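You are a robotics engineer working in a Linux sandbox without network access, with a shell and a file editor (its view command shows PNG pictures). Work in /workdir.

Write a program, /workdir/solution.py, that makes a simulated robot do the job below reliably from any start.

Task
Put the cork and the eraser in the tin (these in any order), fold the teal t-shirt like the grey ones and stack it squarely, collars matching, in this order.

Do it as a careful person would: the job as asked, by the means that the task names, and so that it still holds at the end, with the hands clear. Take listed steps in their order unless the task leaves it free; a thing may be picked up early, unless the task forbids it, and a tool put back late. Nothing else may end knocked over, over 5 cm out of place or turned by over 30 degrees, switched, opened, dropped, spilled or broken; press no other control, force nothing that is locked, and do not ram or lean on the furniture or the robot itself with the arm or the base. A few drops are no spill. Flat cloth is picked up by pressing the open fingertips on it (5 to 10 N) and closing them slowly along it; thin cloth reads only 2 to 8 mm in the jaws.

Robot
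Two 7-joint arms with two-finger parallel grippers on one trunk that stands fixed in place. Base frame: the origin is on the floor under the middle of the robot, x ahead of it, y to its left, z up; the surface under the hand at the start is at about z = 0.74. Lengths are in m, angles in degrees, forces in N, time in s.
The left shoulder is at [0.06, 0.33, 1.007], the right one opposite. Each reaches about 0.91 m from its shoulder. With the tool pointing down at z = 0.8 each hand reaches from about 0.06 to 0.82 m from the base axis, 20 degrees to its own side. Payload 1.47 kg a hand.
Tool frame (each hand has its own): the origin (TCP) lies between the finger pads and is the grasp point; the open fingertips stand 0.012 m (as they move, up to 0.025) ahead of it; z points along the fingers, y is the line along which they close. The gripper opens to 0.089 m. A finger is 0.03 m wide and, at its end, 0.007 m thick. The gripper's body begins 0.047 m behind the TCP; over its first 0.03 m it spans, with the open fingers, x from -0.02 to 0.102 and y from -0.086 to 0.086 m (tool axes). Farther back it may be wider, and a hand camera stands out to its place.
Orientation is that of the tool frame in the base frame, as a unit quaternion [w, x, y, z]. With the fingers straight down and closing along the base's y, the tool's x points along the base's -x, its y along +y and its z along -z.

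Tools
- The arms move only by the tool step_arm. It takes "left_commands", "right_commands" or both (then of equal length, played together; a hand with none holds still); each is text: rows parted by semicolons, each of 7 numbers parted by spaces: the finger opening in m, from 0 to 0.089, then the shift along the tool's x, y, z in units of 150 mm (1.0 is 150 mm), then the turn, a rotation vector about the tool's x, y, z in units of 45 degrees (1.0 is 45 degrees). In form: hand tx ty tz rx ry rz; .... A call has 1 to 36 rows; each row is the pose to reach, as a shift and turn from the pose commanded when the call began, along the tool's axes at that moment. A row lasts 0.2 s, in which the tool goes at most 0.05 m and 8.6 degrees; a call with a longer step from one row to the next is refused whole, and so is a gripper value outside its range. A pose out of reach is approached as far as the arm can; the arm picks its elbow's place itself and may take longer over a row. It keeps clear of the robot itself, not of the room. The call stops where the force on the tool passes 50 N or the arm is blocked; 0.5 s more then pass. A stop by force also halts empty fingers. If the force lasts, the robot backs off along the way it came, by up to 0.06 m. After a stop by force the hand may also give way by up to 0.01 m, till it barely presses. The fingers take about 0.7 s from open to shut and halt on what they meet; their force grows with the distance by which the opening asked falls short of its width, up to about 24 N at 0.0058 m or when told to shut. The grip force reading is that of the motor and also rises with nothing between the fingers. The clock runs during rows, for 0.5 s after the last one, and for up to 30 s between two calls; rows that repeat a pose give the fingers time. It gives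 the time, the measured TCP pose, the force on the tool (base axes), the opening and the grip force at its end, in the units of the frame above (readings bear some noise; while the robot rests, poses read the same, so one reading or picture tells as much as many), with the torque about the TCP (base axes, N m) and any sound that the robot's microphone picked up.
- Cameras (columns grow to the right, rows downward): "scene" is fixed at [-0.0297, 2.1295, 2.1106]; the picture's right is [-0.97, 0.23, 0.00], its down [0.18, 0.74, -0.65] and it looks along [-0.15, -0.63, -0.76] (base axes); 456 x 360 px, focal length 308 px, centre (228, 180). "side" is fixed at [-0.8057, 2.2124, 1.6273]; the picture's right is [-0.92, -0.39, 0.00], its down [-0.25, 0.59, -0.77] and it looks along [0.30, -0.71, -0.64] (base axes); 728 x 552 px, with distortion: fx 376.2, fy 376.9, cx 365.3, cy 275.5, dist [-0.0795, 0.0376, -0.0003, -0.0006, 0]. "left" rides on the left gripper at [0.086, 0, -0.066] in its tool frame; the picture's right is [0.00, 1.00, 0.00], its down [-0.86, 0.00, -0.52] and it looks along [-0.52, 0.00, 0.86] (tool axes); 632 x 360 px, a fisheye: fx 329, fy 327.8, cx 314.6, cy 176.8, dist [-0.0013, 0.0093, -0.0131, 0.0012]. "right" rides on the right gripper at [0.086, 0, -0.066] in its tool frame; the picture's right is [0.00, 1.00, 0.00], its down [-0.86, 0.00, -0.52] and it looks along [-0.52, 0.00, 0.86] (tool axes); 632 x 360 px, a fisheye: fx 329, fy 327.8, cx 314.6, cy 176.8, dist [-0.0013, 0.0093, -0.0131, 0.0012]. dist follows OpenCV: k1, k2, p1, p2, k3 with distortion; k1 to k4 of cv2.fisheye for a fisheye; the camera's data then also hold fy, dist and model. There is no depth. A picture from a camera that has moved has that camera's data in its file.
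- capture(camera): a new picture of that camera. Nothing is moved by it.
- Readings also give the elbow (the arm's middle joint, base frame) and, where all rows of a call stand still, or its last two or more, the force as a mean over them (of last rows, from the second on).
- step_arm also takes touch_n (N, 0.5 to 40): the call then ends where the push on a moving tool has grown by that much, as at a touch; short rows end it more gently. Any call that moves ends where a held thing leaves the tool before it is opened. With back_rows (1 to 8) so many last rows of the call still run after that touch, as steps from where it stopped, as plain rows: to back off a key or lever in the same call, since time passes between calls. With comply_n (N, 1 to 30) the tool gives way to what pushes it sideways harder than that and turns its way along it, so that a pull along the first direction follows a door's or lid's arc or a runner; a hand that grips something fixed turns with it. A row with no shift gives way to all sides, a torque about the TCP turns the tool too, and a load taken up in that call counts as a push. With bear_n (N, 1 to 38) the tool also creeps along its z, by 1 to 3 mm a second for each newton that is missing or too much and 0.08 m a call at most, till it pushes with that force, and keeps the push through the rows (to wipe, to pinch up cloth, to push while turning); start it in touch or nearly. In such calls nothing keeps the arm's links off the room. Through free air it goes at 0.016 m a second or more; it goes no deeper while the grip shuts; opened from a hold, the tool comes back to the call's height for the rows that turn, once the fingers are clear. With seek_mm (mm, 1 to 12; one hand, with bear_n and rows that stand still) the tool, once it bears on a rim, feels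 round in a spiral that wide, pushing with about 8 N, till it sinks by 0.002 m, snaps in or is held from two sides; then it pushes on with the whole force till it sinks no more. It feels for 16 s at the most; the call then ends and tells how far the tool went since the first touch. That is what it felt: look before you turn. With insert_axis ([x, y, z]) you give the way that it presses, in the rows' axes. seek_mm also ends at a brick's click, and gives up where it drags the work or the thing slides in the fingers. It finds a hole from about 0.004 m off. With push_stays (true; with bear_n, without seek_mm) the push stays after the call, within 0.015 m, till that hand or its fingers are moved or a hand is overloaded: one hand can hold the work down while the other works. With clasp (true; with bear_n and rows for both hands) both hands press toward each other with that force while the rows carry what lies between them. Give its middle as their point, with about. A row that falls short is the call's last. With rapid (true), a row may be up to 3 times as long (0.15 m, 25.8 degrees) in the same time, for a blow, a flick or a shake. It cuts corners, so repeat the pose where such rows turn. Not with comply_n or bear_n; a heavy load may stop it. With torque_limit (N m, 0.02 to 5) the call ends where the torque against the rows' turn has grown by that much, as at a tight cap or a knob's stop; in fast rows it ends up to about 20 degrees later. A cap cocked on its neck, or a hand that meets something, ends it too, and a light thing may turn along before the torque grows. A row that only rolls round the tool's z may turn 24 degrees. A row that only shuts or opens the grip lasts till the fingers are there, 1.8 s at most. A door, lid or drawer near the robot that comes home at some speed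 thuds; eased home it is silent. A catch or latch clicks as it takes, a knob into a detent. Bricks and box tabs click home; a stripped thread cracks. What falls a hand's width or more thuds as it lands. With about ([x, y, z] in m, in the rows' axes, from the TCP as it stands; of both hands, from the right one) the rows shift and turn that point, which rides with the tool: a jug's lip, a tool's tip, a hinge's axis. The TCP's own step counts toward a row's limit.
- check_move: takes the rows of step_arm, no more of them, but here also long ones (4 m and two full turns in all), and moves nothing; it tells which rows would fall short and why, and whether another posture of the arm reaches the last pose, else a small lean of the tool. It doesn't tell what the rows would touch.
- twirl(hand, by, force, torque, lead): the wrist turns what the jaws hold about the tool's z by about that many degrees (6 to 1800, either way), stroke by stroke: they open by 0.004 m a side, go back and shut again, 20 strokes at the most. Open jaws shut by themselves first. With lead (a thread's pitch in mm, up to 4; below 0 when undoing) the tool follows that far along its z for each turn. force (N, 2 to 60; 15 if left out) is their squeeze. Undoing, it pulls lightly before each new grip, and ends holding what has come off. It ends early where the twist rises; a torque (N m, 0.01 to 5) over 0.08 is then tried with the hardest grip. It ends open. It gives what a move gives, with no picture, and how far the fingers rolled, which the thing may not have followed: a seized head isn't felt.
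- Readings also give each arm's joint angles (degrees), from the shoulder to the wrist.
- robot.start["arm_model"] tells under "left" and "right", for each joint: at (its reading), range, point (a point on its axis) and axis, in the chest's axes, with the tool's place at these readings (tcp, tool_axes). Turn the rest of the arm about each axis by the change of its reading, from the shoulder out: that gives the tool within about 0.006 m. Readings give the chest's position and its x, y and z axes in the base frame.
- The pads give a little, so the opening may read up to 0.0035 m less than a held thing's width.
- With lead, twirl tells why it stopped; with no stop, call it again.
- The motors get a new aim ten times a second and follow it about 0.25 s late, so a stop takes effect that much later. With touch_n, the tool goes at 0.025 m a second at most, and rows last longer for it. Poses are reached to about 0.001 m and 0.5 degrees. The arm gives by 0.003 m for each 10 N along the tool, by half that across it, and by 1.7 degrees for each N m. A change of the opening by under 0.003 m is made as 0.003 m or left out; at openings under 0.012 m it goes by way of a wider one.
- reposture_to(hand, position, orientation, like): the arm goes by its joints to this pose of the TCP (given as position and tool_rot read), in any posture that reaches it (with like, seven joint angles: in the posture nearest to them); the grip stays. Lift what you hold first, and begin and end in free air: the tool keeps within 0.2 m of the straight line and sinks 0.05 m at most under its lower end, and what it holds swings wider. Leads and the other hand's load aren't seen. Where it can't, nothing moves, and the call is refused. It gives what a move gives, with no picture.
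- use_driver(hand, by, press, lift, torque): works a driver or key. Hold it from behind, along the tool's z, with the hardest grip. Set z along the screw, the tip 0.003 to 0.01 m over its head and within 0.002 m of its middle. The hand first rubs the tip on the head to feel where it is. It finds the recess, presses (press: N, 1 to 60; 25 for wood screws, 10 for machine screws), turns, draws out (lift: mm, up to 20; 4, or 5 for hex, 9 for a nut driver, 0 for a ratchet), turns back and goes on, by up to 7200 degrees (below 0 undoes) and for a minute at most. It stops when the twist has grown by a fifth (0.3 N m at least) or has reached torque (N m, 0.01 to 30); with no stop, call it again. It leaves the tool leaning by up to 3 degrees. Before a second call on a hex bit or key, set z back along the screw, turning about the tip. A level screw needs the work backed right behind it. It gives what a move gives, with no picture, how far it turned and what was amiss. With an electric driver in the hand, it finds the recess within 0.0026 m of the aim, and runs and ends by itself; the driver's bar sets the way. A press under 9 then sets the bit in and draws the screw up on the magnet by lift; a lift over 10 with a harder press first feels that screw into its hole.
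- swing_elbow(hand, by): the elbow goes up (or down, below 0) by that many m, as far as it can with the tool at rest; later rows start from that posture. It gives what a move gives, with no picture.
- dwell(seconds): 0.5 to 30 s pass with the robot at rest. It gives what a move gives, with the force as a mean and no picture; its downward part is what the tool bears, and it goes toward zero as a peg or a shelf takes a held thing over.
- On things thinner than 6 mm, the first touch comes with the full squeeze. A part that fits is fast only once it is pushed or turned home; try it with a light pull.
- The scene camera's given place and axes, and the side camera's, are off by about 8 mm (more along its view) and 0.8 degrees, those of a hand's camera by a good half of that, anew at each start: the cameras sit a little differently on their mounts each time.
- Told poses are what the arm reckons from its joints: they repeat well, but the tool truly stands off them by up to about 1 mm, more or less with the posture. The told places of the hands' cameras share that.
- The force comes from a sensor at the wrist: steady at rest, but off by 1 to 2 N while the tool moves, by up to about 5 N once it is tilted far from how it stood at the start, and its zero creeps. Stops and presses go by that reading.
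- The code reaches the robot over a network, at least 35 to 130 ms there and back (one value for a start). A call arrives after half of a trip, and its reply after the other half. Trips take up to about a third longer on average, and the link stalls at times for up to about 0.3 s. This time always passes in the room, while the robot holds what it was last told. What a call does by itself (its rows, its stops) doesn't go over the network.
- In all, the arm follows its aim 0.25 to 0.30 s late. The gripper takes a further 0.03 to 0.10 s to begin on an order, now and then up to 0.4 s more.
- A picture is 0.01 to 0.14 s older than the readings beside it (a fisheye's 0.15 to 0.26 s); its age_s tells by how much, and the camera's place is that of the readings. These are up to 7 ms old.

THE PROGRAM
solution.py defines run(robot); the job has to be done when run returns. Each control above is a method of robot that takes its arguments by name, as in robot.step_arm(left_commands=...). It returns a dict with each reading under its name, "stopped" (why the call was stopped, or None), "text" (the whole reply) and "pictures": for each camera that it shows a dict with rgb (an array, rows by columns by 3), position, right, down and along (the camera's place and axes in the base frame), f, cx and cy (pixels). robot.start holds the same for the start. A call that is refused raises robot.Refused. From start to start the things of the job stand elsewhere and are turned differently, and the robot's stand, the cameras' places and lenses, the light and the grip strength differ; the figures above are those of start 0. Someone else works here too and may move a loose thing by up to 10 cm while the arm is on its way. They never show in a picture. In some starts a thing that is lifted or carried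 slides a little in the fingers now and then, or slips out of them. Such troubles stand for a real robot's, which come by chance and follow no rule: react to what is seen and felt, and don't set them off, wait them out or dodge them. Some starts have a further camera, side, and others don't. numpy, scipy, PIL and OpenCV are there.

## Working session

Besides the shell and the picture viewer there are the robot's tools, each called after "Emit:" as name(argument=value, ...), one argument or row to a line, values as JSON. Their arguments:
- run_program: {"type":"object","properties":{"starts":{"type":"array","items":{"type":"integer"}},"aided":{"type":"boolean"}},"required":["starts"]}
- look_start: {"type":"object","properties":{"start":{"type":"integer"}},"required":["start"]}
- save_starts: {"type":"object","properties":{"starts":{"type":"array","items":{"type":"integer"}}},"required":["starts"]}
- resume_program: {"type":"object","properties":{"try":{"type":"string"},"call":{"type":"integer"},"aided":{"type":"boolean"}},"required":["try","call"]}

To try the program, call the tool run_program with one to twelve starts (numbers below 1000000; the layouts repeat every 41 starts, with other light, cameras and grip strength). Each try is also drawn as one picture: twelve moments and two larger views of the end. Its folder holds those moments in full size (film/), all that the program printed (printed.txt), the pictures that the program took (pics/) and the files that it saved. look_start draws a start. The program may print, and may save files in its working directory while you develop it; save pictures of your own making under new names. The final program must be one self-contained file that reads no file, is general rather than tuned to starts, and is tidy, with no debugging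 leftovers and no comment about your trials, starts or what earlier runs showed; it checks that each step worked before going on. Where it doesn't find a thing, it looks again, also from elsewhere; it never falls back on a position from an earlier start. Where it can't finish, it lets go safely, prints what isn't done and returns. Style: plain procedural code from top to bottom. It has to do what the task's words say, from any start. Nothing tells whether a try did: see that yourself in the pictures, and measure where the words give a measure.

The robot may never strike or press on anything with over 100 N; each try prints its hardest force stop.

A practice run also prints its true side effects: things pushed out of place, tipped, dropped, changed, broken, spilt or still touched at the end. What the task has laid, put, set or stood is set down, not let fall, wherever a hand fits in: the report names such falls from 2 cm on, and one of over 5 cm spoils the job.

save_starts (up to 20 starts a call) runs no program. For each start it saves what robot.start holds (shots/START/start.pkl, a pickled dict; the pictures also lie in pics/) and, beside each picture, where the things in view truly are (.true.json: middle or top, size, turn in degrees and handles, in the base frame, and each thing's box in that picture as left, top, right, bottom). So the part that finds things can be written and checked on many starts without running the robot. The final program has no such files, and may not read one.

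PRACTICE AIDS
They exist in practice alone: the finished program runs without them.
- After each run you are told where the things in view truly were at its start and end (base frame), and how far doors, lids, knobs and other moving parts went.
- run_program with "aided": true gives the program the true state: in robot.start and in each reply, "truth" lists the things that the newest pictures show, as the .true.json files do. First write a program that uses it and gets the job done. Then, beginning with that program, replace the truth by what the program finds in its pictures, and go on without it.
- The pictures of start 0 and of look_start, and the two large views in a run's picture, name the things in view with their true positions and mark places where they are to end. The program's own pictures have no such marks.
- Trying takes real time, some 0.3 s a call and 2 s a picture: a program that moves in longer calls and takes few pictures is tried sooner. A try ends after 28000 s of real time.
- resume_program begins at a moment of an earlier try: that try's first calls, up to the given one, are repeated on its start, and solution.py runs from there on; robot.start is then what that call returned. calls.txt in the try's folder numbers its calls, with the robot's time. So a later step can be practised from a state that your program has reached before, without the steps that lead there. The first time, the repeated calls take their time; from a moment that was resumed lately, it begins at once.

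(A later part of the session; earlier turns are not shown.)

```bash
cd /workdir && ls dev && wc -l dev/*.py && cat dev/lib.py
```

```text
cam.py
crop.py
e1.py
e2.py
e3.py
f2.py
f3.py
fold1.py
kin.py
lib.py
log.txt
m.jpg
m_a.png
m_b.png
m_c.png
mk.sh
mont.py
r10.py
r11.py
r12.py
r13.py
r2.py
r3.py
r4.py
r5.py
r6.py
r7.py
r8.py
r9.py
summ.py
t2.py
t_kin.py
t_lay.py
tv.py
v1.py
z.jpg
   40 dev/cam.py
   11 dev/crop.py
   14 dev/e1.py
    9 dev/e2.py
   34 dev/e3.py
  184 dev/f2.py
  209 dev/f3.py
   67 dev/fold1.py
   40 dev/kin.py
  225 dev/lib.py
   19 dev/mont.py
    7 dev/r10.py
    7 dev/r11.py
   11 dev/r12.py
   21 dev/r13.py
    7 dev/r2.py
    8 dev/r3.py
   31 dev/r4.py
   16 dev/r5.py
   25 dev/r6.py
   29 dev/r7.py
    9 dev/r8.py
   19 dev/r9.py
   17 dev/summ.py
    7 dev/t2.py
   17 dev/t_kin.py
    7 dev/t_lay.py
   10 dev/tv.py
   37 dev/v1.py
 1137 total
import numpy as np
import cv2
from scipy.spatial.transform import Rotation

HANDS = ("left", "right")
OPEN = 0.089
S = {"wall": -0.5, "table": 0.7405}
LOG = open("log.txt", "w", buffering=1)
def log(*a): print(*a, file=LOG)
np.set_printoptions(precision=4, suppress=True, linewidth=200)

def note(reply):
    S["last"] = reply
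    for h in HANDS:
        if h + "_position" in reply:
            w, x, y, z = reply[h + "_tool_rot"]
            S[h] = dict(S.get(h, {}), p=np.array(reply[h + "_position"], float), R=Rotation.from_quat([x, y, z, w]).as_matrix(),
                    width=reply[h + "_gripper_width"], force=np.array(reply[h + "_force"], float), q=np.array(reply[h + "_joint angles"], float))
    for line in reply["text"].split("\n"):
        if any(k in line for k in ("leant", "sound", "heard", "out of reach", "keeps clear", "short by")): log("!!", line)
    return reply

def begin(robot):
    note(robot.start)
    S["model"] = robot.start.get("arm_model") or MODEL
    for h in HANDS:
        S[h]["grip"] = OPEN if S[h]["width"] > 0.085 else (0.0 if robot.start[h+"_grasp_force"] > 4 else S[h]["width"])

def rot(axis, deg):
    return Rotation.from_euler(axis, deg, degrees=True).as_matrix()

def down(yaw=0.0, pitch=0.0, roll=0.0):
    return rot("z", yaw) @ np.diag([-1.0, 1.0, -1.0]) @ rot("y", pitch) @ rot("x", roll)

def tip_ahead(g):
    return float(np.interp(g, [0, 0.02, 0.04, 0.06, 0.089], [0.0245, 0.025, 0.0238, 0.021, 0.012]))

def tcp(tip, R, g=0.0):
    return np.asarray(tip, float) - R[:, 2] * tip_ahead(g)

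def tipof(h):
    return S[h]["p"] + S[h]["R"][:, 2] * tip_ahead(S[h]["width"])

# ---- kinematics
CHEST = np.array([0.0, 0.0, 1.007])
def forward(h, q):
    m = S["model"][h]
    n = len(q)
    R, t, points, axes = np.tile(np.eye(3), (n, 1, 1)), np.tile(CHEST, (n, 1)), [], []
    for i in range(7):
        a, p = np.array(m["axis"][i]), np.array(m["point"][i])
        a = a / np.linalg.norm(a)
        points.append(R @ p + t); axes.append(R @ a)
        K = np.cross(np.eye(3), a)
        th = np.radians(q[:, i] - m["at"][i])[:, None, None]
        Rn = R @ (np.eye(3) + np.sin(th) * K + (1 - np.cos(th)) * (K @ K))
        t = points[-1] - Rn @ p
        R = Rn
    return R @ np.array(m["tcp"]) + t, R @ np.array(m["tool_axes"]).T, np.stack(points, 1), np.stack(axes, 1)

def solve(h, q, p, R, steps):
    for i in range(steps + 1):
        pos, axes3, points, axes = forward(h, q)
        e = np.hstack([p - pos, Rotation.from_matrix(R @ axes3.transpose(0, 2, 1)).as_rotvec()])
        if i == steps:
            return q, np.linalg.norm(e[:, :3], axis=1) + 0.1 * np.linalg.norm(e[:, 3:], axis=1)
        J = np.concatenate([np.cross(axes, pos[:, None] - points), axes], 2)
        dq = np.degrees(J @ np.linalg.solve(J.transpose(0, 2, 1) @ J + 2e-4 * np.eye(6), e[..., None]))[..., 0]
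        q = q + dq / np.maximum(1, np.abs(dq).max(1, keepdims=True) / 25)

def balls(h, q):
    pos, R, P, A = forward(h, q)
    out = A[:, 3] * (1 if h == "left" else -1)
    fore = P[:, 4] - P[:, 3]
    bulge = P[:, 3] + 0.10 * out
    waist = P[:, 4] + 0.18 * A[:, 4] * np.sign(-(A[:, 4] * fore).sum(1, keepdims=True))
    side = A[:, 5] * (1 if h == "left" else -1)
    items = [(P[:, 0], 0.06), ((P[:, 0] + P[:, 2]) / 2, 0.055), (P[:, 2], 0.05), (P[:, 3], 0.05), (bulge, 0.052),
             (0.6 * bulge + 0.4 * waist + 0.025 * out, 0.052), (waist, 0.05), ((waist + P[:, 4]) / 2, 0.05), (P[:, 4], 0.05),
             (P[:, 4] + 0.05 * side, 0.045), (P[:, 4] - 0.03 * side, 0.045), (P[:, 6] - 0.1 * R[:, :, 2], 0.05), (P[:, 6], 0.045),
             (pos - 0.08 * R[:, :, 2] + 0.04 * R[:, :, 1], 0.035), (pos - 0.08 * R[:, :, 2] - 0.04 * R[:, :, 1], 0.035),
             (pos + R @ np.array([0.086, 0, -0.066]), 0.02)]
    return np.stack([c for c, r in items], 1), np.array([r for c, r in items])

def margins(h, q):
    c, r = balls(h, q)
    lim = np.array(S["model"][h]["range"])
    return (c[:, :, 1] - r).min(1) - S["wall"], np.minimum(q - lim[:, 0], lim[:, 1] - q).min(1)

def postures(h, p, R):
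    sh = np.array(S["model"][h]["point"][0])
    az = np.degrees(np.arctan2(p[1] - sh[1], p[0] - sh[0])) * (1 if h == "right" else -1)
    q = np.array([[az + d, 25, -d, 100, 0, 70, j] for d in np.arange(-45, 111, 15.0) for j in (-110, 10, 130)])
    q, err = solve(h, q, p, R, 30)
    q = (q + 180) % 360 - 180
    q[:, 3] %= 360
    q = q[(err < 0.001)]
    keep = []
    for c in q:
        if all(np.abs(c - k).max() > 5 for k in keep): keep.append(c)
    return np.array(keep).reshape(-1, 7)

def follow(h, q, rows):
    """Joint paths that the rows give from the postures q, and the worst miss."""
    track, miss = [], np.zeros(len(q))
    for p, R, g in rows:
        q, err = solve(h, q, p, R, 3)
        track.append(q); miss = np.maximum(miss, err)
    return np.stack(track, 1), miss

def rate(h, track, miss):
    n, k = track.shape[:2]
    wall, lim = (m.reshape(n, k).min(1) for m in margins(h, track.reshape(-1, 7)))
    elbow = forward(h, track.reshape(-1, 7))[2][:, 3, 2].reshape(n, k).min(1)
    return wall, lim, miss, elbow

def choose(h, rows):
    q = postures(h, rows[0][0], rows[0][1])
    if not len(q):
        return None, None, -1e3
    track, miss = follow(h, q, rows)
    wall, lim, miss, elbow = rate(h, track, miss)
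    f = np.linspace(0, 1, 10)[1:, None]
    way = np.array([margins(h, S[h]["q"] + f * (c - S[h]["q"]))[0].min() for c in q])
    score = (40 * np.minimum(wall - 0.045, 0) + 40 * np.minimum(way - min(0.02, margins(h, S[h]['q'][None])[0][0]), 0) + np.minimum(lim - 8, 0) / 8 - 400 * np.maximum(miss - 0.001, 0)
             + 1.0 * elbow - 0.1 * np.abs(q[:, 4]) / 90 - 0.03 * np.abs(q - S[h]["q"]).max(1) / 90)
    i = score.argmax()
    log("choose", h, "wall %.3f way %.3f lim %.0f miss %.4f" % (wall[i], way[i], lim[i], miss[i]), np.round(q[i]), np.round(track[i, -1]))
    return q[i], track[i], score[i] - elbow[i]

def go_to(robot, h, rows):
    """Go to the first row's pose in the posture that suits all rows."""
    q, track, score = choose(h, rows)
    p, R, g = rows[0]
    x, y, z, w = Rotation.from_matrix(R).as_quat()
    r = note(robot.reposture_to(hand=h, position=[float(v) for v in p], orientation=[float(v) for v in (w, x, y, z)], like=[float(v) for v in q]))
    log("repostured", h, S[h]["q"], "dev %.1f" % np.abs(S[h]["q"] - q).max(), r["stopped"] or "")
    return track

def rowtext(h, poses):
    p0, R0 = S[h]["p"], S[h]["R"]
    out = []
    for p, R, g in poses:
        t = R0.T @ (p - p0) / 0.15
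        r = Rotation.from_matrix(R0.T @ R).as_rotvec(degrees=True) / 45
        out.append(" ".join("%.5f" % v for v in (g, *t, *r)))
    return "; ".join(out)

def play(robot, rows, **kw):
    n = len(next(iter(rows.values())))
    size = int(np.ceil(n / np.ceil(n / 36)))
    if "right" in rows:
        track, miss = follow("right", S["right"]["q"][None], rows["right"])
        wall, lim, miss, _ = rate("right", track, miss)
        if wall[0] < 0.02 or lim[0] < 2: log("WARN right wall %.3f lim %.0f" % (wall[0], lim[0]))
    for i in range(0, n, size):
        args = {h + "_commands": rowtext(h, r[i:i + size]) for h, r in rows.items()}
        reply = note(robot.step_arm(**args, **kw))
        for h, r in rows.items():
            S[h]["grip"] = r[i:i + size][-1][2]
        if reply["stopped"]:
            log("stopped:", reply["stopped"][:110])
            return False
        miss = max(np.linalg.norm(S[h]["p"] - r[i:i + size][-1][0]) for h, r in rows.items())
        if miss > 0.009 and not kw:
            log("fell short by", miss)
            return False
    return True

def path(ways, step=0.04, turn=7.0, hold=0, start=None):
    n = len(next(iter(ways.values())))
    cur = start or {h: (S[h]["p"], S[h]["R"], S[h]["grip"]) for h in ways}
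    rows = {h: [] for h in ways}
    for i in range(n):
        nxt = {}
        k = 1
        for h in ways:
            w = tuple(ways[h][i]) + (None,) * (3 - len(ways[h][i]))
            p, R, g = (c if v is None else v for v, c in zip(w, cur[h]))
            p = np.array(p, float)
            nxt[h] = (p, R, g)
            ang = np.degrees(Rotation.from_matrix(cur[h][1].T @ R).magnitude())
            k = max(k, int(np.ceil(np.linalg.norm(p - cur[h][0]) / step)), int(np.ceil(ang / turn)))
        for h in ways:
            (p0, R0, g0), (p1, R1, g1) = cur[h], nxt[h]
            rv = Rotation.from_matrix(R0.T @ R1).as_rotvec()
            for j in range(1, k + 1):
                f = j / k
                rows[h].append((p0 + f * (p1 - p0), R0 @ Rotation.from_rotvec(f * rv).as_matrix(), g0 + f * (g1 - g0)))
        cur = nxt
    for h in ways:
        rows[h] += [rows[h][-1]] * hold
    return rows

def move(robot, ways, step=0.04, turn=7.0, hold=0, **kw):
    return play(robot, path(ways, step, turn, hold), **kw)

def through(h, poses):
    first = (np.array(poses[0][0], float), poses[0][1], 0.0)
    return [first] + (path({h: [p[:2] for p in poses[1:]]}, 0.05, 10, start={h: first})[h] if len(poses) > 1 else [])

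def status(tag):
    r = S["last"]
    log(tag, "t=%.1f" % r["time_s"], *["| %s p=%s F=%s w=%.4f g=%.1f" % (h[0], np.round(S[h]["p"], 4), np.round(S[h]["force"], 1), S[h]["width"], r[h + "_grasp_force"]) for h in HANDS])

def snap(robot, cam, name=None):
    r = robot.capture(camera=cam)
    pic = r["pictures"][cam]
    S["truth"] = r.get("truth"); S["pic"] = pic
    if name:
        import pickle
        pickle.dump(dict(pic=pic, p=S.get(cam, {}).get("p"), R=S.get(cam, {}).get("R"), truth=r.get("truth")), open(name + ".pkl", "wb"))
    return pic

def truth(name, t=None):
    t = t or S["truth"]
    t = t["things"] if isinstance(t, dict) else t
    return [x for x in t if x["name"].startswith(name)]

def which(robot, table):
    p = robot.start["left_position"]
    return min(table, key=lambda k: np.linalg.norm(np.array(STARTS[k]) - p))

STARTS = {0: [0.4303, 0.1707, 1.0022], 1: [0.3717, 0.1242, 1.0753], 2: [0.4709, 0.1329, 1.0605], 3: [0.3831, 0.0794, 1.0628], 4: [0.4859, 0.258, 0.9926], 5: [0.4346, 0.1572, 1.0542], 6: [0.4501, 0.1083, 1.001], 7: [0.4259, 0.1804, 1.0407], 8: [0.4536, 0.092, 1.0138], 9: [0.421, 0.1924, 1.0722], 10: [0.4378, 0.151, 1.0185], 11: [0.4362, 0.1548, 1.0715], 12: [0.4289, 0.1759, 1.0104], 13: [0.4297, 0.1723, 1.019], 14: [0.421, 0.1927, 1.0821], 15: [0.4321, 0.1655, 0.9973], 16: [0.4482, 0.1147, 1.0114], 17: [0.4259, 0.1798, 1.0152], 18: [0.5551, 0.2074, 0.9807], 19: [0.3815, 0.0895, 1.0802], 20: [0.4342, 0.1597, 1.0391], 21: [0.4484, 0.1148, 1.0511], 22: [0.3826, 0.0838, 1.067], 23: [0.4407, 0.1423, 1.0592], 24: [0.557, 0.2305, 0.9842], 25: [0.4385, 0.1475, 1.0172], 26: [0.4179, 0.1989, 1.0818], 27: [0.4356, 0.1573, 0.9901], 28: [0.437, 0.1523, 1.0666], 29: [0.4372, 0.1519, 1.0355], 30: [0.4398, 0.1427, 1.0199], 31: [0.4188, 0.1964, 1.0354],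 32: [0.4879, 0.1405, 0.9766], 33: [0.4308, 0.1688, 1.0018], 34: [0.4318, 0.1656, 0.999], 35: [0.3893, 0.0415, 1.0546], 36: [0.4318, 0.1662, 1.0518], 37: [0.3748, 0.1142, 1.079], 38: [0.4384, 0.1476, 1.0311], 39: [0.4324, 0.1652, 0.9928], 40: [0.4449, 0.1282, 1.0287], 41: [0.5554, 0.2275, 0.9749], 42: [0.4707, 0.2513, 0.9748], 43: [0.4369, 0.1516, 0.9986], 82: [0.5951, 0.2318, 0.9743]}
MODEL = {'left': {'at': [39.0, -14.44, -14.28, 125.71, -3.79, 68.32, -153.43], 'range': [[-175.0, 175.0], [-116.0, 118.0], [-175.0, 175.0], [-3.0, 181.0], [-175.0, 175.0], [-95.0, 178.0], [-175.0, 175.0]], 'point': [[0.06, 0.33, 0.0], [0.06, 0.33, 0.0], [0.0032, 0.376, 0.2837], [0.0496, 0.355, 0.2964], [0.3622, 0.2045, 0.2419], [0.3622, 0.2045, 0.2419], [0.4302, 0.1705, 0.145]], 'axis': [[0.0, 0.0, -1.0], [0.6293, 0.7771, 0.0], [0.1938, -0.157, -0.9684], [0.4243, 0.9034, -0.0615], [-0.8313, 0.4156, 0.369], [0.4471, 0.8945, 0.0], [-0.0004, 0.0002, 1.0]], 'slides': [False, False, False, False, False, False, False], 'tcp': [0.4303, 0.1705, -0.0048], 'tool_axes': [[-1.0, -0.0002, -0.0004], [-0.0002, 1.0, -0.0002], [0.0004, -0.0002, -1.0]]}, 'right': {'at': [58.85, -22.05, -31.62, 120.69, -11.6, 78.52, -148.58], 'range': [[-175.0, 175.0], [-116.0, 118.0], [-175.0, 175.0], [-3.0, 181.0], [-175.0, 175.0], [-95.0, 178.0], [-175.0, 175.0]], 'point': [[0.06, -0.33, 0.0], [0.06, -0.33, 0.0], [0.0031, -0.4242, 0.2716], [0.0481, -0.4029, 0.2883], [0.3554, -0.2331, 0.2949], [0.3554, -0.2331, 0.2949], [0.4203, -0.1934, 0.198]], 'axis': [[0.0, 0.0, 1.0], [-0.8559, 0.5172, 0.0], [-0.1942, -0.3214, 0.9268], [-0.4775, 0.8563, 0.1968], [0.836, 0.5117, -0.1981], [-0.5221, 0.8529, -0.0003], [0.001, 0.0003, -1.0]], 'slides': [False, False, False, False, False, False, False], 'tcp': [0.4204, -0.1933, 0.0482], 'tool_axes':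 [[-1.0, -0.0009, -0.001], [-0.0009, 1.0, 0.0003], [0.001, 0.0003, -1.0]]}}
```

```bash
cd /workdir && cat dev/f2.py dev/f3.py
```

```text
UP = np.array([0, 0, 1.0])
def P3(xy, z): return np.array([xy[0], xy[1], S["table"] + z])

def leaned(h, tip, R, axis=None, reach=0.625):
    """R, tipped (about axis) just so far that the arm reaches the tip."""
    sh = CHEST + S["model"][h]["point"][0]
    out = (tip - sh) * [1, 1, 0]; out /= np.linalg.norm(out)
    best = np.cross(out, UP)
    axis = best if axis is None else np.array(axis, float) * np.sign(np.dot(axis, best))
    for a in range(0, 70):
        Q = Rotation.from_rotvec(axis * a, degrees=True).as_matrix() @ R
        z = Q[:, 2]; j7 = tip - z * 0.272
        d = sh - j7; along = d @ z
        if np.hypot(np.linalg.norm(d - along * z) - 0.076, along) < reach:
            break
    return Q

def carry(robot, h, c, height, yaw, goal, floor, gyaw):
    grab = max(0.004, height - 0.02)
    t0, t1 = P3(c, grab), P3(goal, grab + floor)
    R0, R1 = down(yaw), down(gyaw)
    R1 = leaned(h, t1 + 0.03 * UP, R1, R1[:, 1])
    R0 = R0 @ down(gyaw).T @ R1
    go_to(robot, h, through(h, [(tcp(t0 + 0.15 * UP, R0), R0), (tcp(t0, R0), R0), (tcp(t1 + 0.05 * UP, R1), R1)]))
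    move(robot, {h: [(tcp(t0 + 0.06 * UP, R0, 0.06), R0, 0.06), (tcp(t0, R0, 0.025),)]}, step=0.03)
    move(robot, {h: [(None, None, 0.0)]}); status("grasp")
    move(robot, {h: [(tcp(t0 + 0.05 * UP, R0),), (tcp(t1 + 0.05 * UP, R1), R1), (tcp(t1 + 0.008 * UP, R1),)]})
    move(robot, {h: [(tcp(t1 - 0.008 * UP, R1),)]}, step=0.004, touch_n=2); status("set")
    move(robot, {h: [(None, None, S[h]["width"] + 0.016)]})
    move(robot, {h: [(S[h]["p"] + 0.03 * UP,), (S[h]["p"] + 0.15 * UP,)]})

def pinch(robot, spec, force=6.0, rows=8, z=0.006):
    """spec: hand -> (tip xy, R, opening, shift of the centre while closing)"""
    move(robot, {h: [(tcp(P3(c, 0.05 + z), R, g), R, g), (tcp(P3(c, z), R, g),)] for h, (c, R, g, d) in spec.items()}, hold=1)
    play(robot, {h: [(S[h]["p"], S[h]["R"], spec[h][2])] * 6 for h in spec}, bear_n=force)
    status("pressed")
    out = {}
    for h, (c, R, g, d) in spec.items():
        p0 = S[h]["p"]; d = np.array([*d, 0.0])
        out[h] = [(p0 + d * f, S[h]["R"], g * (1 - f)) for f in list(np.linspace(0, 1, rows + 1)[1:]) + [1, 1]]
    play(robot, out, bear_n=force)
    status("pinched")

def arc(h, t0, t1, R0, R1, n, hmul=0.8):
    half = np.linalg.norm((t1 - t0)[:2]) / 2
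    rv = Rotation.from_matrix(R1 @ R0.T).as_rotvec()
    rows = []
    for f in np.linspace(0, 1, n + 1)[1:]:
        u = (1 - np.cos(np.pi * f)) / 2
        hgt = half * hmul * (0.5 * (1 - abs(2 * u - 1)) + 0.5 * np.sin(np.pi * f))
        R = Rotation.from_rotvec(rv * max(0, (f - 0.3) / 0.7)).as_matrix() @ R0
        rows.append((tcp(t0 + u * (t1 - t0) + hgt * UP, R), R, 0.0))
    return rows

def park(robot, h):
    s = 1 if h == "left" else -1
    go_to(robot, h, through(h, [([0.35, S["cy"] + s * 0.25, 1.0], down(0))]))

def look(robot, h, xy, name, z=0.42):
    R = down(0, 20)
    cam = np.array([0.086, 0, -0.066]); ray = R @ np.array([-0.62, 0, 0.78])
    p = P3(xy, 0) - ray * z / -ray[2] - R @ cam
    go_to(robot, h, through(h, [(p, R)]))
    move(robot, {h: [(None, None, OPEN)]})
    snap(robot, h, name)
    for t in truth("teal") if S["truth"] else []: log(name, t.get("own_corners"), t.get("neck"), t.get("lies_open"), t.get("top_z"), t.get("corners"))

def fold_side(robot, s, hem, cuff, fl, roll=20):
    far, near = ("left", "right") if s > 0 else ("right", "left")
    g = 0.034; R = rot("x", -4 * s) @ down(0)
    spec = {near: (hem + [0.02, s * (0.004 - g / 2)], R, g, (0, -s * g / 2)), far: (cuff + [-0.014, s * (0.001 - g / 2)], R, g, (0, -s * g / 2))}
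    plan = {}
    for h, (c, R, g, d) in spec.items():
        t0 = P3(c + d, 0.003); t1 = P3([t0[0], 2 * fl - t0[1] + s * 0.008], 0.014)
        R1 = leaned(h, t1 - [0, s * 0.035, 0], rot("x", s * (roll if h == near else 0)) @ down(0), [0, 1, 0])
        plan[h] = (t0, t1, R1)
    for h in (far, near):
        c, R, g, d = spec[h]; t0, t1, R1 = plan[h]
        go_to(robot, h, through(h, [(tcp(P3(c, 0.12), R), R), (tcp(t0, R), R)]) + arc(h, t0, t1, R, R1, 10))
    pinch(robot, spec)
    play(robot, {h: arc(h, tipof(h), plan[h][1], S[h]["R"], plan[h][2], 22) for h in spec}); status("over")
    move(robot, {h: [(None, None, 0.024)] for h in HANDS}, hold=1)
    move(robot, {h: [(S[h]["p"] + [0, -s * 0.035, 0.004],), (S[h]["p"] + [0, -s * 0.035, 0.12],)] for h in HANDS}, step=0.015)

def setup(robot):
    begin(robot)
    S["truth"] = T = robot.start["truth"]
    sh = truth("teal")[0]
    oc = np.array(sh["own_corners"])[:, :2]
    S["cy"] = oc[:2, 1].mean(); S["wall"] = S["cy"] - 0.575
    return oc

def tidy(robot, oc):
    cork, eraser, tin = truth("cork")[0], truth("eraser")[0], [t for t in truth("tin") if "top" in t][0]
    tc = np.array(tin["top"][:2]); ta = np.radians(tin["yaw"]); u = np.array([np.cos(ta), np.sin(ta)])
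    carry(robot, "right", cork["centre"], 0.035, 0, tc + 0.03 * u, 0.004, 0)
    ey = (eraser["yaw"] + 90) % 180 - 90
    move(robot, {"left": [([0.3, 0.42, 1.05],)]})
    carry(robot, "right", eraser["centre"], 0.016, ey, tc - 0.035 * u, 0.004, 0)

def fold_hem(robot, hx, cy, endx, w=0.065):
    g = 0.036
    spec = {}
    plan = {}
    for h, s in (("left", 1), ("right", -1)):
        R = rot("y", -4) @ down(-90 * s)
        spec[h] = (np.array([hx - 0.004 + g / 2, cy + s * w]), R, g, (g / 2, 0))
        t0 = P3(spec[h][0] + spec[h][3], 0.005); t1 = P3([endx - (g - 0.004), t0[1]], 0.028)
        plan[h] = (t0, t1, leaned(h, t1 + [0.035, 0, 0], down(-90 * s), [0, 1, 0]))
    for h in HANDS:
        c, R, g, d = spec[h]; t0, t1, R1 = plan[h]
        go_to(robot, h, through(h, [(tcp(P3(c, 0.12), R), R), (tcp(t0, R), R)]) + arc(h, t0, t1, R, R1, 10))
    pinch(robot, spec, z=0.014)
    snap(robot, "left"); snap(robot, "right")
    play(robot, {h: arc(h, tipof(h), plan[h][1], S[h]["R"], plan[h][2], 30) for h in spec}); status("over")
    move(robot, {h: [(None, None, 0.026)] for h in HANDS}, hold=1)
    move(robot, {h: [(S[h]["p"] + [0.035, 0, 0.004],), (S[h]["p"] + [0.035, 0, 0.12],)] for h in HANDS}, step=0.015)

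def aim(robot, h, eye, target, name=None, up=(0, 0, 1)):
    """camera at eye looking at target, fingers below the view"""
    a = np.array(target, float) - eye; a /= np.linalg.norm(a)
    best = None
    for sgn in (1, -1):
        r = np.cross(a, up) * sgn; r /= np.linalg.norm(r); d = np.cross(a, r)
        R = np.stack([r, d, a], 1) @ np.array([[0, 1, 0], [-0.856, 0, -0.517], [-0.517, 0, 0.856]])
        rows = through(h, [(eye - R @ [0.086, 0, -0.066], R)])
        if rows[0][0][2] < 0.80: continue
        sc = choose(h, rows)[2] + (0.01 if sgn == 1 else 0)
        if best is None or sc > best[0]: best = (sc, rows)
    go_to(robot, h, best[1])
    move(robot, {h: [(None, None, OPEN)]})
    return snap(robot, h, name)

def gap(ql, qr):
    a, ra = balls("left", ql); b, rb = balls("right", qr)
    d = np.linalg.norm(a[:, :, None] - b[:, None], axis=3) - ra[:, None] - rb[None]
    return d.reshape(len(d), -1).min(1)

def choose_pair(rows, verbose=True):
    opts = {}
    for h in HANDS:
        q = postures(h, rows[h][0][0], rows[h][0][1])
        track, miss = follow(h, q, rows[h])
        wall, lim, miss, elbow = rate(h, track, miss)
        score = 40 * np.minimum(wall - 0.035, 0) + np.minimum(lim - 8, 0) / 8 - 400 * np.maximum(miss - 0.001, 0) + 0.5 * elbow
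        opts[h] = [(score[i], track[i], wall[i], lim[i], miss[i]) for i in np.argsort(-score)[:8]]
    best = max(((l[0] + r[0] + 30 * min(gap(l[1], r[1]).min() - 0.04, 0), i, j) for i, l in enumerate(opts["left"]) for j, r in enumerate(opts["right"])))
    l, r = opts["left"][best[1]], opts["right"][best[2]]
    g = gap(l[1], r[1])
    log("pair gap %.3f at %d/%d wall %.3f lim %.0f %.0f miss %.4f %.4f" % (g.min(), g.argmin(), len(g), r[2], l[3], r[3], l[4], r[4]))
    if verbose: log(np.round(l[1][[0, -1]]), np.round(r[1][[0, -1]]), np.round(g, 3))
    return {"left": l[1], "right": r[1]}

def go_like(robot, h, p, R, q):
    x, y, z, w = Rotation.from_matrix(R).as_quat()
    r = note(robot.reposture_to(hand=h, position=[float(v) for v in p], orientation=[float(v) for v in (w, x, y, z)], like=[float(v) for v in q]))
    log("repostured", h, S[h]["q"], "dev %.1f" % np.abs(S[h]["q"] - q).max(), r["stopped"] or "")

def bar(mid, yaw, roll, span, splay):
    """poses of both hands that hold a bar along yaw, with its middle at mid; left hand at the near end"""
    B = rot("z", yaw) @ rot("x", -roll)
    out = {}
    for h, s in (("left", -1), ("right", 1)):
        R = B @ rot("y", -splay[h]) @ down(0 if s < 0 else -180)
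        out[h] = (tcp(np.array(mid) + B[:, 0] * s * span / 2, R), R, 0.0)
    return out

def bar_rows(keys, span, splay, step=0.03, turn=6):
    rows = {h: [] for h in HANDS}
    keys = np.array(keys, float)
    for a, b in zip(keys[:-1], keys[1:]):
        n = int(np.ceil(max(np.linalg.norm(b[:3] - a[:3]) / step, np.abs(b[3:] - a[3:]).max() / turn, 1)))
        for f in np.linspace(0, 1, n + 1)[1:]:
            k = a + f * (b - a)
            for h, pose in bar(k[:3], k[3], k[4], span, splay).items(): rows[h].append(pose)
    return rows

def stack_keys(mid, pile, pyaw, top, roll=60, depth=0.04, W=0.19):
    T = S["table"]; L = W - depth
    v = rot("z", pyaw)[:, 1]
    at = lambda u, z: [*(np.array([*pile, T + top + z]) + v * u), pyaw, roll]
    return [[*mid, T + 0.12, 0, 0], [*mid, T + 0.01, 0, 0], [mid[0], mid[1] + 0.02, T + 0.07, 0, 0], [mid[0] - 0.02, mid[1] + 0.04, T + L + 0.04, 0, 15],
            [pile[0] + 0.05, pile[1] + 0.17, T + top + L + 0.02, pyaw, roll - 10], at(-W / 2 + 0.03, L + 0.01), at(-W / 2 + 0.035, L - 0.03), at(-0.01, 0.07), at(W / 2 - depth, 0.015)]
def shove(robot, h, c, z, yaw, d, turn, force=4.0, g=0.08, tilt=None):
    R = down(yaw); R1 = down(yaw + turn)
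    p0 = tcp(P3(c, z), R, g); p1 = p0 + [*d, 0]
    go_to(robot, h, through(h, [(p0 + 0.08 * UP, R), (p0, R), (p1, R1)]))
    move(robot, {h: [(p0 + 0.02 * UP, R, g), (p0,)]}, hold=1)
    play(robot, {h: [(S[h]["p"], S[h]["R"], g)] * 8}, bear_n=force); status("pressed")
    move(robot, {h: [(S[h]["p"] + [*d, 0], R1)]}, step=0.008, turn=3, bear_n=force); status("slid")
    move(robot, {h: [(S[h]["p"] + 0.06 * UP,)]})

def bar(k, span):
    """k: x y z yaw rollL rollR splayL splayR"""
    out = {}
    for h, s, roll, splay in (("left", -1, k[4], k[6]), ("right", 1, k[5], k[7])):
        B = rot("z", k[3]) @ rot("x", -roll)
        R = B @ rot("y", -splay) @ down(0 if s < 0 else -180)
        out[h] = (tcp(np.array(k[:3]) + B[:, 0] * s * span / 2, R), R, 0.0)
    return out

def bar_rows(keys, span, step=0.03, turn=6):
    rows = {h: [] for h in HANDS}
    keys = np.array(keys, float)
    for a, b in zip(keys[:-1], keys[1:]):
        n = int(np.ceil(max(np.linalg.norm(b[:3] - a[:3]) / step, np.abs(b[3:] - a[3:]).max() / turn, 1)))
        for f in np.linspace(0, 1, n + 1)[1:]:
            for h, pose in bar(a + f * (b - a), span).items(): rows[h].append(pose)
    return rows

def stack_keys(mid, yaw, pile, pyaw, top, rl=60, rr=40, sl=12, sr=-5, sl2=20, sr2=0, short=0.02, depth=0.04, W=0.19, r0=8):
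    T = S["table"]; L = W - depth
    v = rot("z", pyaw)[:, 1]; m = np.array([*mid, T]); w = rot("z", yaw)[:, 1]
    at = lambda u, z: [*(np.array([*pile, T + top + z]) + v * (u + short)), pyaw, rl, rr, sl2, sr2]
    fr = lambda u, z, r: [*(m + w * u + z * UP), yaw, r, r, sl, sr]
    return [fr(0, 0.10, r0), fr(0, 0.01, r0), fr(0.02, 0.07, r0), fr(0.05, L + 0.04, r0 + 7),
            at(0.17, L + 0.02), at(-W / 2 + 0.02, L + 0.01), at(-W / 2 + 0.025, L - 0.03), at(-0.02, 0.07), at(W / 2 - depth, 0.015)]

def drag_keys(mid, yaw, pile, pyaw, top, u=-0.02, rl=25, rr=10, sl=10, sr=-3, sl2=15, sr2=0, r0=-8):
    T = S["table"]
    v = rot("z", pyaw)[:, 1]; m = np.array([*mid, T]); w = rot("z", yaw)[:, 1]
    at = lambda u, z: [*(np.array([*pile, T + top + z]) + v * u), pyaw, rl, rr, sl2, sr2]
    fr = lambda u, z, r: [*(m + w * u + z * UP), yaw, r, r, sl, sr]
    return [fr(0, 0.10, r0), fr(0, 0.01, r0), fr(-0.02, 0.06, r0), fr(-0.05, top + 0.06, 0), at(0.08, 0.06), at(u + 0.02, 0.04), at(u, 0.015)]

def fold_collar(robot, sx, cy, endx, w=0.068):
    g = 0.038
    spec = {}
    plan = {}
    for h, s in (("left", 1), ("right", -1)):
        R = rot("y", 3) @ down(-90 * s)
        spec[h] = (np.array([sx + 0.006 - g / 2, cy + s * w]), R, g, (-g / 2, 0))
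        t0 = P3(spec[h][0] + spec[h][3], 0.005); t1 = P3([endx + (g - 0.006), t0[1]], 0.024)
        plan[h] = (t0, t1, rot("y", -15) @ down(-90 * s))
    for h in HANDS:
        c, R, g, d = spec[h]; t0, t1, R1 = plan[h]
        go_to(robot, h, through(h, [(tcp(P3(c, 0.09), R), R), (tcp(t0, R), R)]) + arc(h, t0, t1, R, R1, 10))
    pinch(robot, spec, z=0.01)
    snap(robot, "left"); snap(robot, "right")
    rows = {h: arc(h, tipof(h), plan[h][1], S[h]["R"], plan[h][2], 30) for h in spec}
    for a, b in ((0, 15), (15, 22), (22, 30)):
        play(robot, {h: r[a:b] for h, r in rows.items()}); status("over")
        snap(robot, "left")
    move(robot, {h: [(None, None, 0.026)] for h in HANDS}, hold=1)
    move(robot, {h: [(S[h]["p"] + [-0.035, 0, 0.004],), (S[h]["p"] + [-0.035, 0, 0.12],)] for h in HANDS}, step=0.015)

def turn_over(robot, ex, cy, length, w=0.066, g=0.05, z=0.02):
    spec = {}
    plan = {}
    for h, s in (("left", 1), ("right", -1)):
        R = rot("y", -6) @ down(-90 * s)
        spec[h] = (np.array([ex - 0.005 + g / 2, cy + s * w]), R, g, (g / 2, 0))
        t0 = P3(spec[h][0] + spec[h][3], 0.005); t1 = P3([t0[0] + 2 * (length - g + 0.005) - 0.01, t0[1]], 0.022)
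        plan[h] = (t0, t1, leaned(h, t1 + [0.035, 0, 0], down(-90 * s), [0, 1, 0]))
    for h in HANDS:
        c, R, g, d = spec[h]; t0, t1, R1 = plan[h]
        go_to(robot, h, through(h, [(tcp(P3(c, 0.12), R), R), (tcp(t0, R), R)]) + arc(h, t0, t1, R, R1, 10))
    pinch(robot, spec, z=z)
    snap(robot, "left"); snap(robot, "right")
    rows = {h: arc(h, tipof(h), plan[h][1], S[h]["R"], plan[h][2], 30, 0.95) for h in spec}
    for a, b in ((0, 15), (15, 22), (22, 30)):
        play(robot, {h: r[a:b] for h, r in rows.items()}); status("over")
        snap(robot, "left")
    move(robot, {h: [(None, None, 0.03)] for h in HANDS}, hold=1)
    move(robot, {h: [(S[h]["p"] + [0.04, 0, 0.004],), (S[h]["p"] + [0.04, 0, 0.12],)] for h in HANDS}, step=0.015)

def turn_by_fold(robot, ex, cy, w=0.066, g=0.046, z=0.02):
    spec = {}; rows = {}
    for h, s in (("left", 1), ("right", -1)):
        R = rot("y", -6) @ down(-90 * s)
        spec[h] = (np.array([ex - 0.005 + g / 2, cy + s * w]), R, g, (g / 2, 0))
        t0 = P3(spec[h][0] + spec[h][3], 0.005)
        keys = [([0.01, 0, 0.06], 0), ([0.0, 0, 0.13], 0), ([-0.06, 0, 0.18], 0), ([-0.15, 0, 0.195], 0), ([-0.16, 0, 0.195], 0), ([-0.12, 0, 0.16], 10), ([-0.04, 0, 0.11], 20), ([0.04, 0, 0.02], 30)]
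        rows[h] = [(tcp(t0 + d, rot("y", a) @ down(-90 * s)), rot("y", a) @ down(-90 * s), 0.0) for d, a in keys]
        go_to(robot, h, through(h, [(tcp(P3(spec[h][0], 0.12), R), R), (tcp(t0, R), R)] + rows[h]))
    pinch(robot, spec, z=z)
    for a, b in ((0, 2), (2, 5), (5, 7), (7, 8)):
        move(robot, {h: r[a:b] for h, r in rows.items()}, step=0.015, turn=5); status("over")
        snap(robot, "left")
    move(robot, {h: [(None, None, 0.03)] for h in HANDS}, hold=1)
    move(robot, {h: [(S[h]["p"] + [0.045, 0, 0.004],), (S[h]["p"] + [0.045, 0, 0.12],)] for h in HANDS}, step=0.015)

def fold_side2(robot, s, hem, cuff, fl, roll=20, g=0.034, zl=0.014, gopen=0.024, sweep=(0.035, 0.004), over=-0.008, pics=True):
    far, near = ("left", "right") if s > 0 else ("right", "left")
    R = rot("x", -4 * s) @ down(0)
    spec = {near: (hem + [0.02, s * (0.004 - g / 2)], R, g, (0, -s * g / 2)), far: (cuff + [-0.014, s * (0.001 - g / 2)], R, g, (0, -s * g / 2))}
    plan = {}
    for h, (c, R, g, d) in spec.items():
        t0 = P3(c + d, 0.003); t1 = P3([t0[0], 2 * fl - t0[1] - s * over], zl)
        R1 = leaned(h, t1 - [0, s * 0.035, 0], rot("x", s * (roll if h == near else 0)) @ down(0), [0, 1, 0])
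        plan[h] = (t0, t1, R1)
    for h in (far, near):
        c, R, g, d = spec[h]; t0, t1, R1 = plan[h]
        go_to(robot, h, through(h, [(tcp(P3(c, 0.12), R), R), (tcp(t0, R), R)]) + arc(h, t0, t1, R, R1, 10))
    pinch(robot, spec)
    shot = lambda: snap(robot, near) if pics else None
    shot()
    rows = {h: arc(h, tipof(h), plan[h][1], S[h]["R"], plan[h][2], 22) for h in spec}
    play(robot, {h: r[:11] for h, r in rows.items()}); shot()
    play(robot, {h: r[11:] for h, r in rows.items()}); status("over"); shot()
    move(robot, {h: [(None, None, gopen)] for h in HANDS}, hold=1); shot()
    move(robot, {h: [(S[h]["p"] + [0, -s * sweep[0], sweep[1]],)] for h in HANDS}, step=0.015); shot()
    move(robot, {h: [(S[h]["p"] + [0, 0, 0.03],)] for h in HANDS}); shot()
    move(robot, {h: [(S[h]["p"] + [0, 0, 0.09],)] for h in HANDS})

def tent(t0, t1, R0, R1, n, up=1.1, dn=0.75, side=None, cap=1.0):
    """Rows from tip t0 to tip t1 along a roof-shaped path with a rounded ridge."""
    D = np.linalg.norm((t1 - t0)[:2])
    rv = Rotation.from_matrix(R1 @ R0.T).as_rotvec()
    rows = []
    for f in np.linspace(0, 1, n + 1)[1:]:
        a, b = up * f * D + 1e-6, dn * (1 - f) * D + 1e-6
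        hgt = (a ** -8 + b ** -8 + cap ** -8) ** -0.125
        R = Rotation.from_rotvec(rv * max(0, (f - 0.3) / 0.7)).as_matrix() @ R0
        rows.append((tcp(t0 + f * (t1 - t0) + hgt * UP, R), R, 0.0))
    return rows

def fold_collar2(robot, sx, cy, endx, w=0.072, swing=0.07):
    g = 0.036
    spec = {}
    plan = {}
    for h, s in (("left", 1), ("right", -1)):
        R = rot("y", 3) @ down(-90 * s)
        spec[h] = (np.array([sx + 0.006 - g / 2, cy + s * w]), R, g, (-g / 2, 0))
        t0 = P3(spec[h][0] + spec[h][3], 0.005); t1 = P3([endx + (g - 0.006), t0[1]], 0.022)
        plan[h] = (t0, t1, rot("y", -15) @ down(-90 * s))
    for h in HANDS:
        c, R, g, d = spec[h]; t0, t1, R1 = plan[h]
        go_to(robot, h, through(h, [(tcp(P3(c, 0.09), R), R), (tcp(t0, R), R)]) + arc(h, t0, t1, R, R1, 10))
    pinch(robot, spec, z=0.01)
    rows = {h: tent(tipof(h), plan[h][1], S[h]["R"], plan[h][2], 30, dn=0.9) for h in spec}
    fold = P3([(sx + endx) / 2, cy], 0)
    for i in range(30):
        f = (i + 1) / 30
        lat = swing * np.interp(f, [0, 0.45, 0.68, 0.95, 1], [0, 0, 1, 0, 0])
        Q = rot("z", -np.degrees(lat / 0.2))
        mid = (rows["left"][i][0] + rows["right"][i][0]) / 2
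        for h in HANDS:
            p, R, g = rows[h][i]
            rows[h][i] = (mid + [0, lat, 0] + Q @ (p - mid), Q @ R, g)
    for a, b in ((0, 16), (16, 22), (22, 26), (26, 30)):
        play(robot, {h: r[a:b] for h, r in rows.items()}); status("over")
        snap(robot, "left")
    move(robot, {h: [(None, None, 0.026)] for h in HANDS}, hold=1)
    move(robot, {h: [(S[h]["p"] + [-0.035, 0, 0.002],), (S[h]["p"] + [-0.035, 0, 0.12],)] for h in HANDS}, step=0.015)

def over_end(robot, edge, yaw, reach, w, g, z, zl, up, dn, gopen, sweep, tilt=0, shots=True):
    """Pinch the near end (its middle at edge) and carry it reach along yaw."""
    B = rot("z", yaw); b = B[:2, :2]
    spec = {}; plan = {}
    for h, s in (("left", 1), ("right", -1)):
        R = B @ rot("y", -5) @ down(-90 * s)
        spec[h] = (edge + b @ [-0.005 + g / 2, s * w], R, g, b @ (g / 2, 0))
        t0 = P3(spec[h][0] + spec[h][3], 0.005); t1 = P3(edge + b @ [reach - (g - 0.005), s * w], zl)
        plan[h] = (t0, t1, leaned(h, t1 + B @ [sweep, 0, 0], B @ rot("y", tilt) @ down(-90 * s), B[:, 1]))
    for h in HANDS:
        c, R, g, d = spec[h]; t0, t1, R1 = plan[h]
        go_to(robot, h, through(h, [(tcp(P3(c, 0.12), R), R), (tcp(t0, R), R)]) + tent(t0, t1, R, R1, 10, up, dn))
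    pinch(robot, spec, z=z)
    shot = lambda: snap(robot, "left") if shots else None
    shot()
    rows = {h: tent(tipof(h), plan[h][1], S[h]["R"], plan[h][2], 30, up, dn) for h in spec}
    for a, b in ((0, 14), (14, 23), (23, 30)):
        play(robot, {h: r[a:b] for h, r in rows.items()}); status("over"); shot()
    move(robot, {h: [(None, None, gopen)] for h in HANDS}, hold=1); shot()
    move(robot, {h: [(S[h]["p"] + B @ [sweep, 0, 0.0],)] for h in HANDS}, step=0.012); shot()
    move(robot, {h: [(S[h]["p"] + [0, 0, 0.12],)] for h in HANDS}, step=0.03)

def spin(robot, c, goal, turn, h="right", g=0.08, z=0.024, yaw=0):
    R = down(yaw); p0 = tcp(P3(c, z), R, g); d = np.array([*(goal - c), 0])
    n = int(abs(turn) // 62) + 1
    ways = [(p0 + d * f, down(yaw + turn * f)) for f in np.linspace(0, 1, n + 1)[1:]]
    go_to(robot, h, through(h, [(p0 + 0.08 * UP, R), (p0, R)] + ways))
    move(robot, {h: [(p0 + 0.02 * UP, R, g), (p0,)]}, hold=1)
    play(robot, {h: [(S[h]["p"], S[h]["R"], g)] * 8}, bear_n=4); status("pressed")
    for p, R in ways:
        move(robot, {h: [([p[0], p[1], S[h]["p"][2]], R)]}, step=0.008, turn=5, bear_n=4); status("slid")
    move(robot, {h: [(S[h]["p"] + 0.06 * UP,)]})

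def view(robot, xy, name, yaw, z=0.012):
    go_to(robot, "left", through("left", [([0.3, 0.35, 1.0], down(0))]))
    look(robot, "right", xy, name, z=0.36)
    return bundle(S["pic"], yaw, z)

def look(robot, h, xy, name, z=0.36, yaw=180):
    R = down(yaw, 27)
    cam = np.array([0.086, 0, -0.066])
    p = P3(xy, z) - R @ cam
    go_to(robot, h, through(h, [(p, R)]))
    if S[h]["width"] < 0.085: move(robot, {h: [(None, None, OPEN)]})
    snap(robot, h, name)
    for t in truth("teal") if S["truth"] else []: log(name, t.get("own_corners"), t.get("neck"), t.get("lies_open"), t.get("top_z"), t.get("corners"))
```

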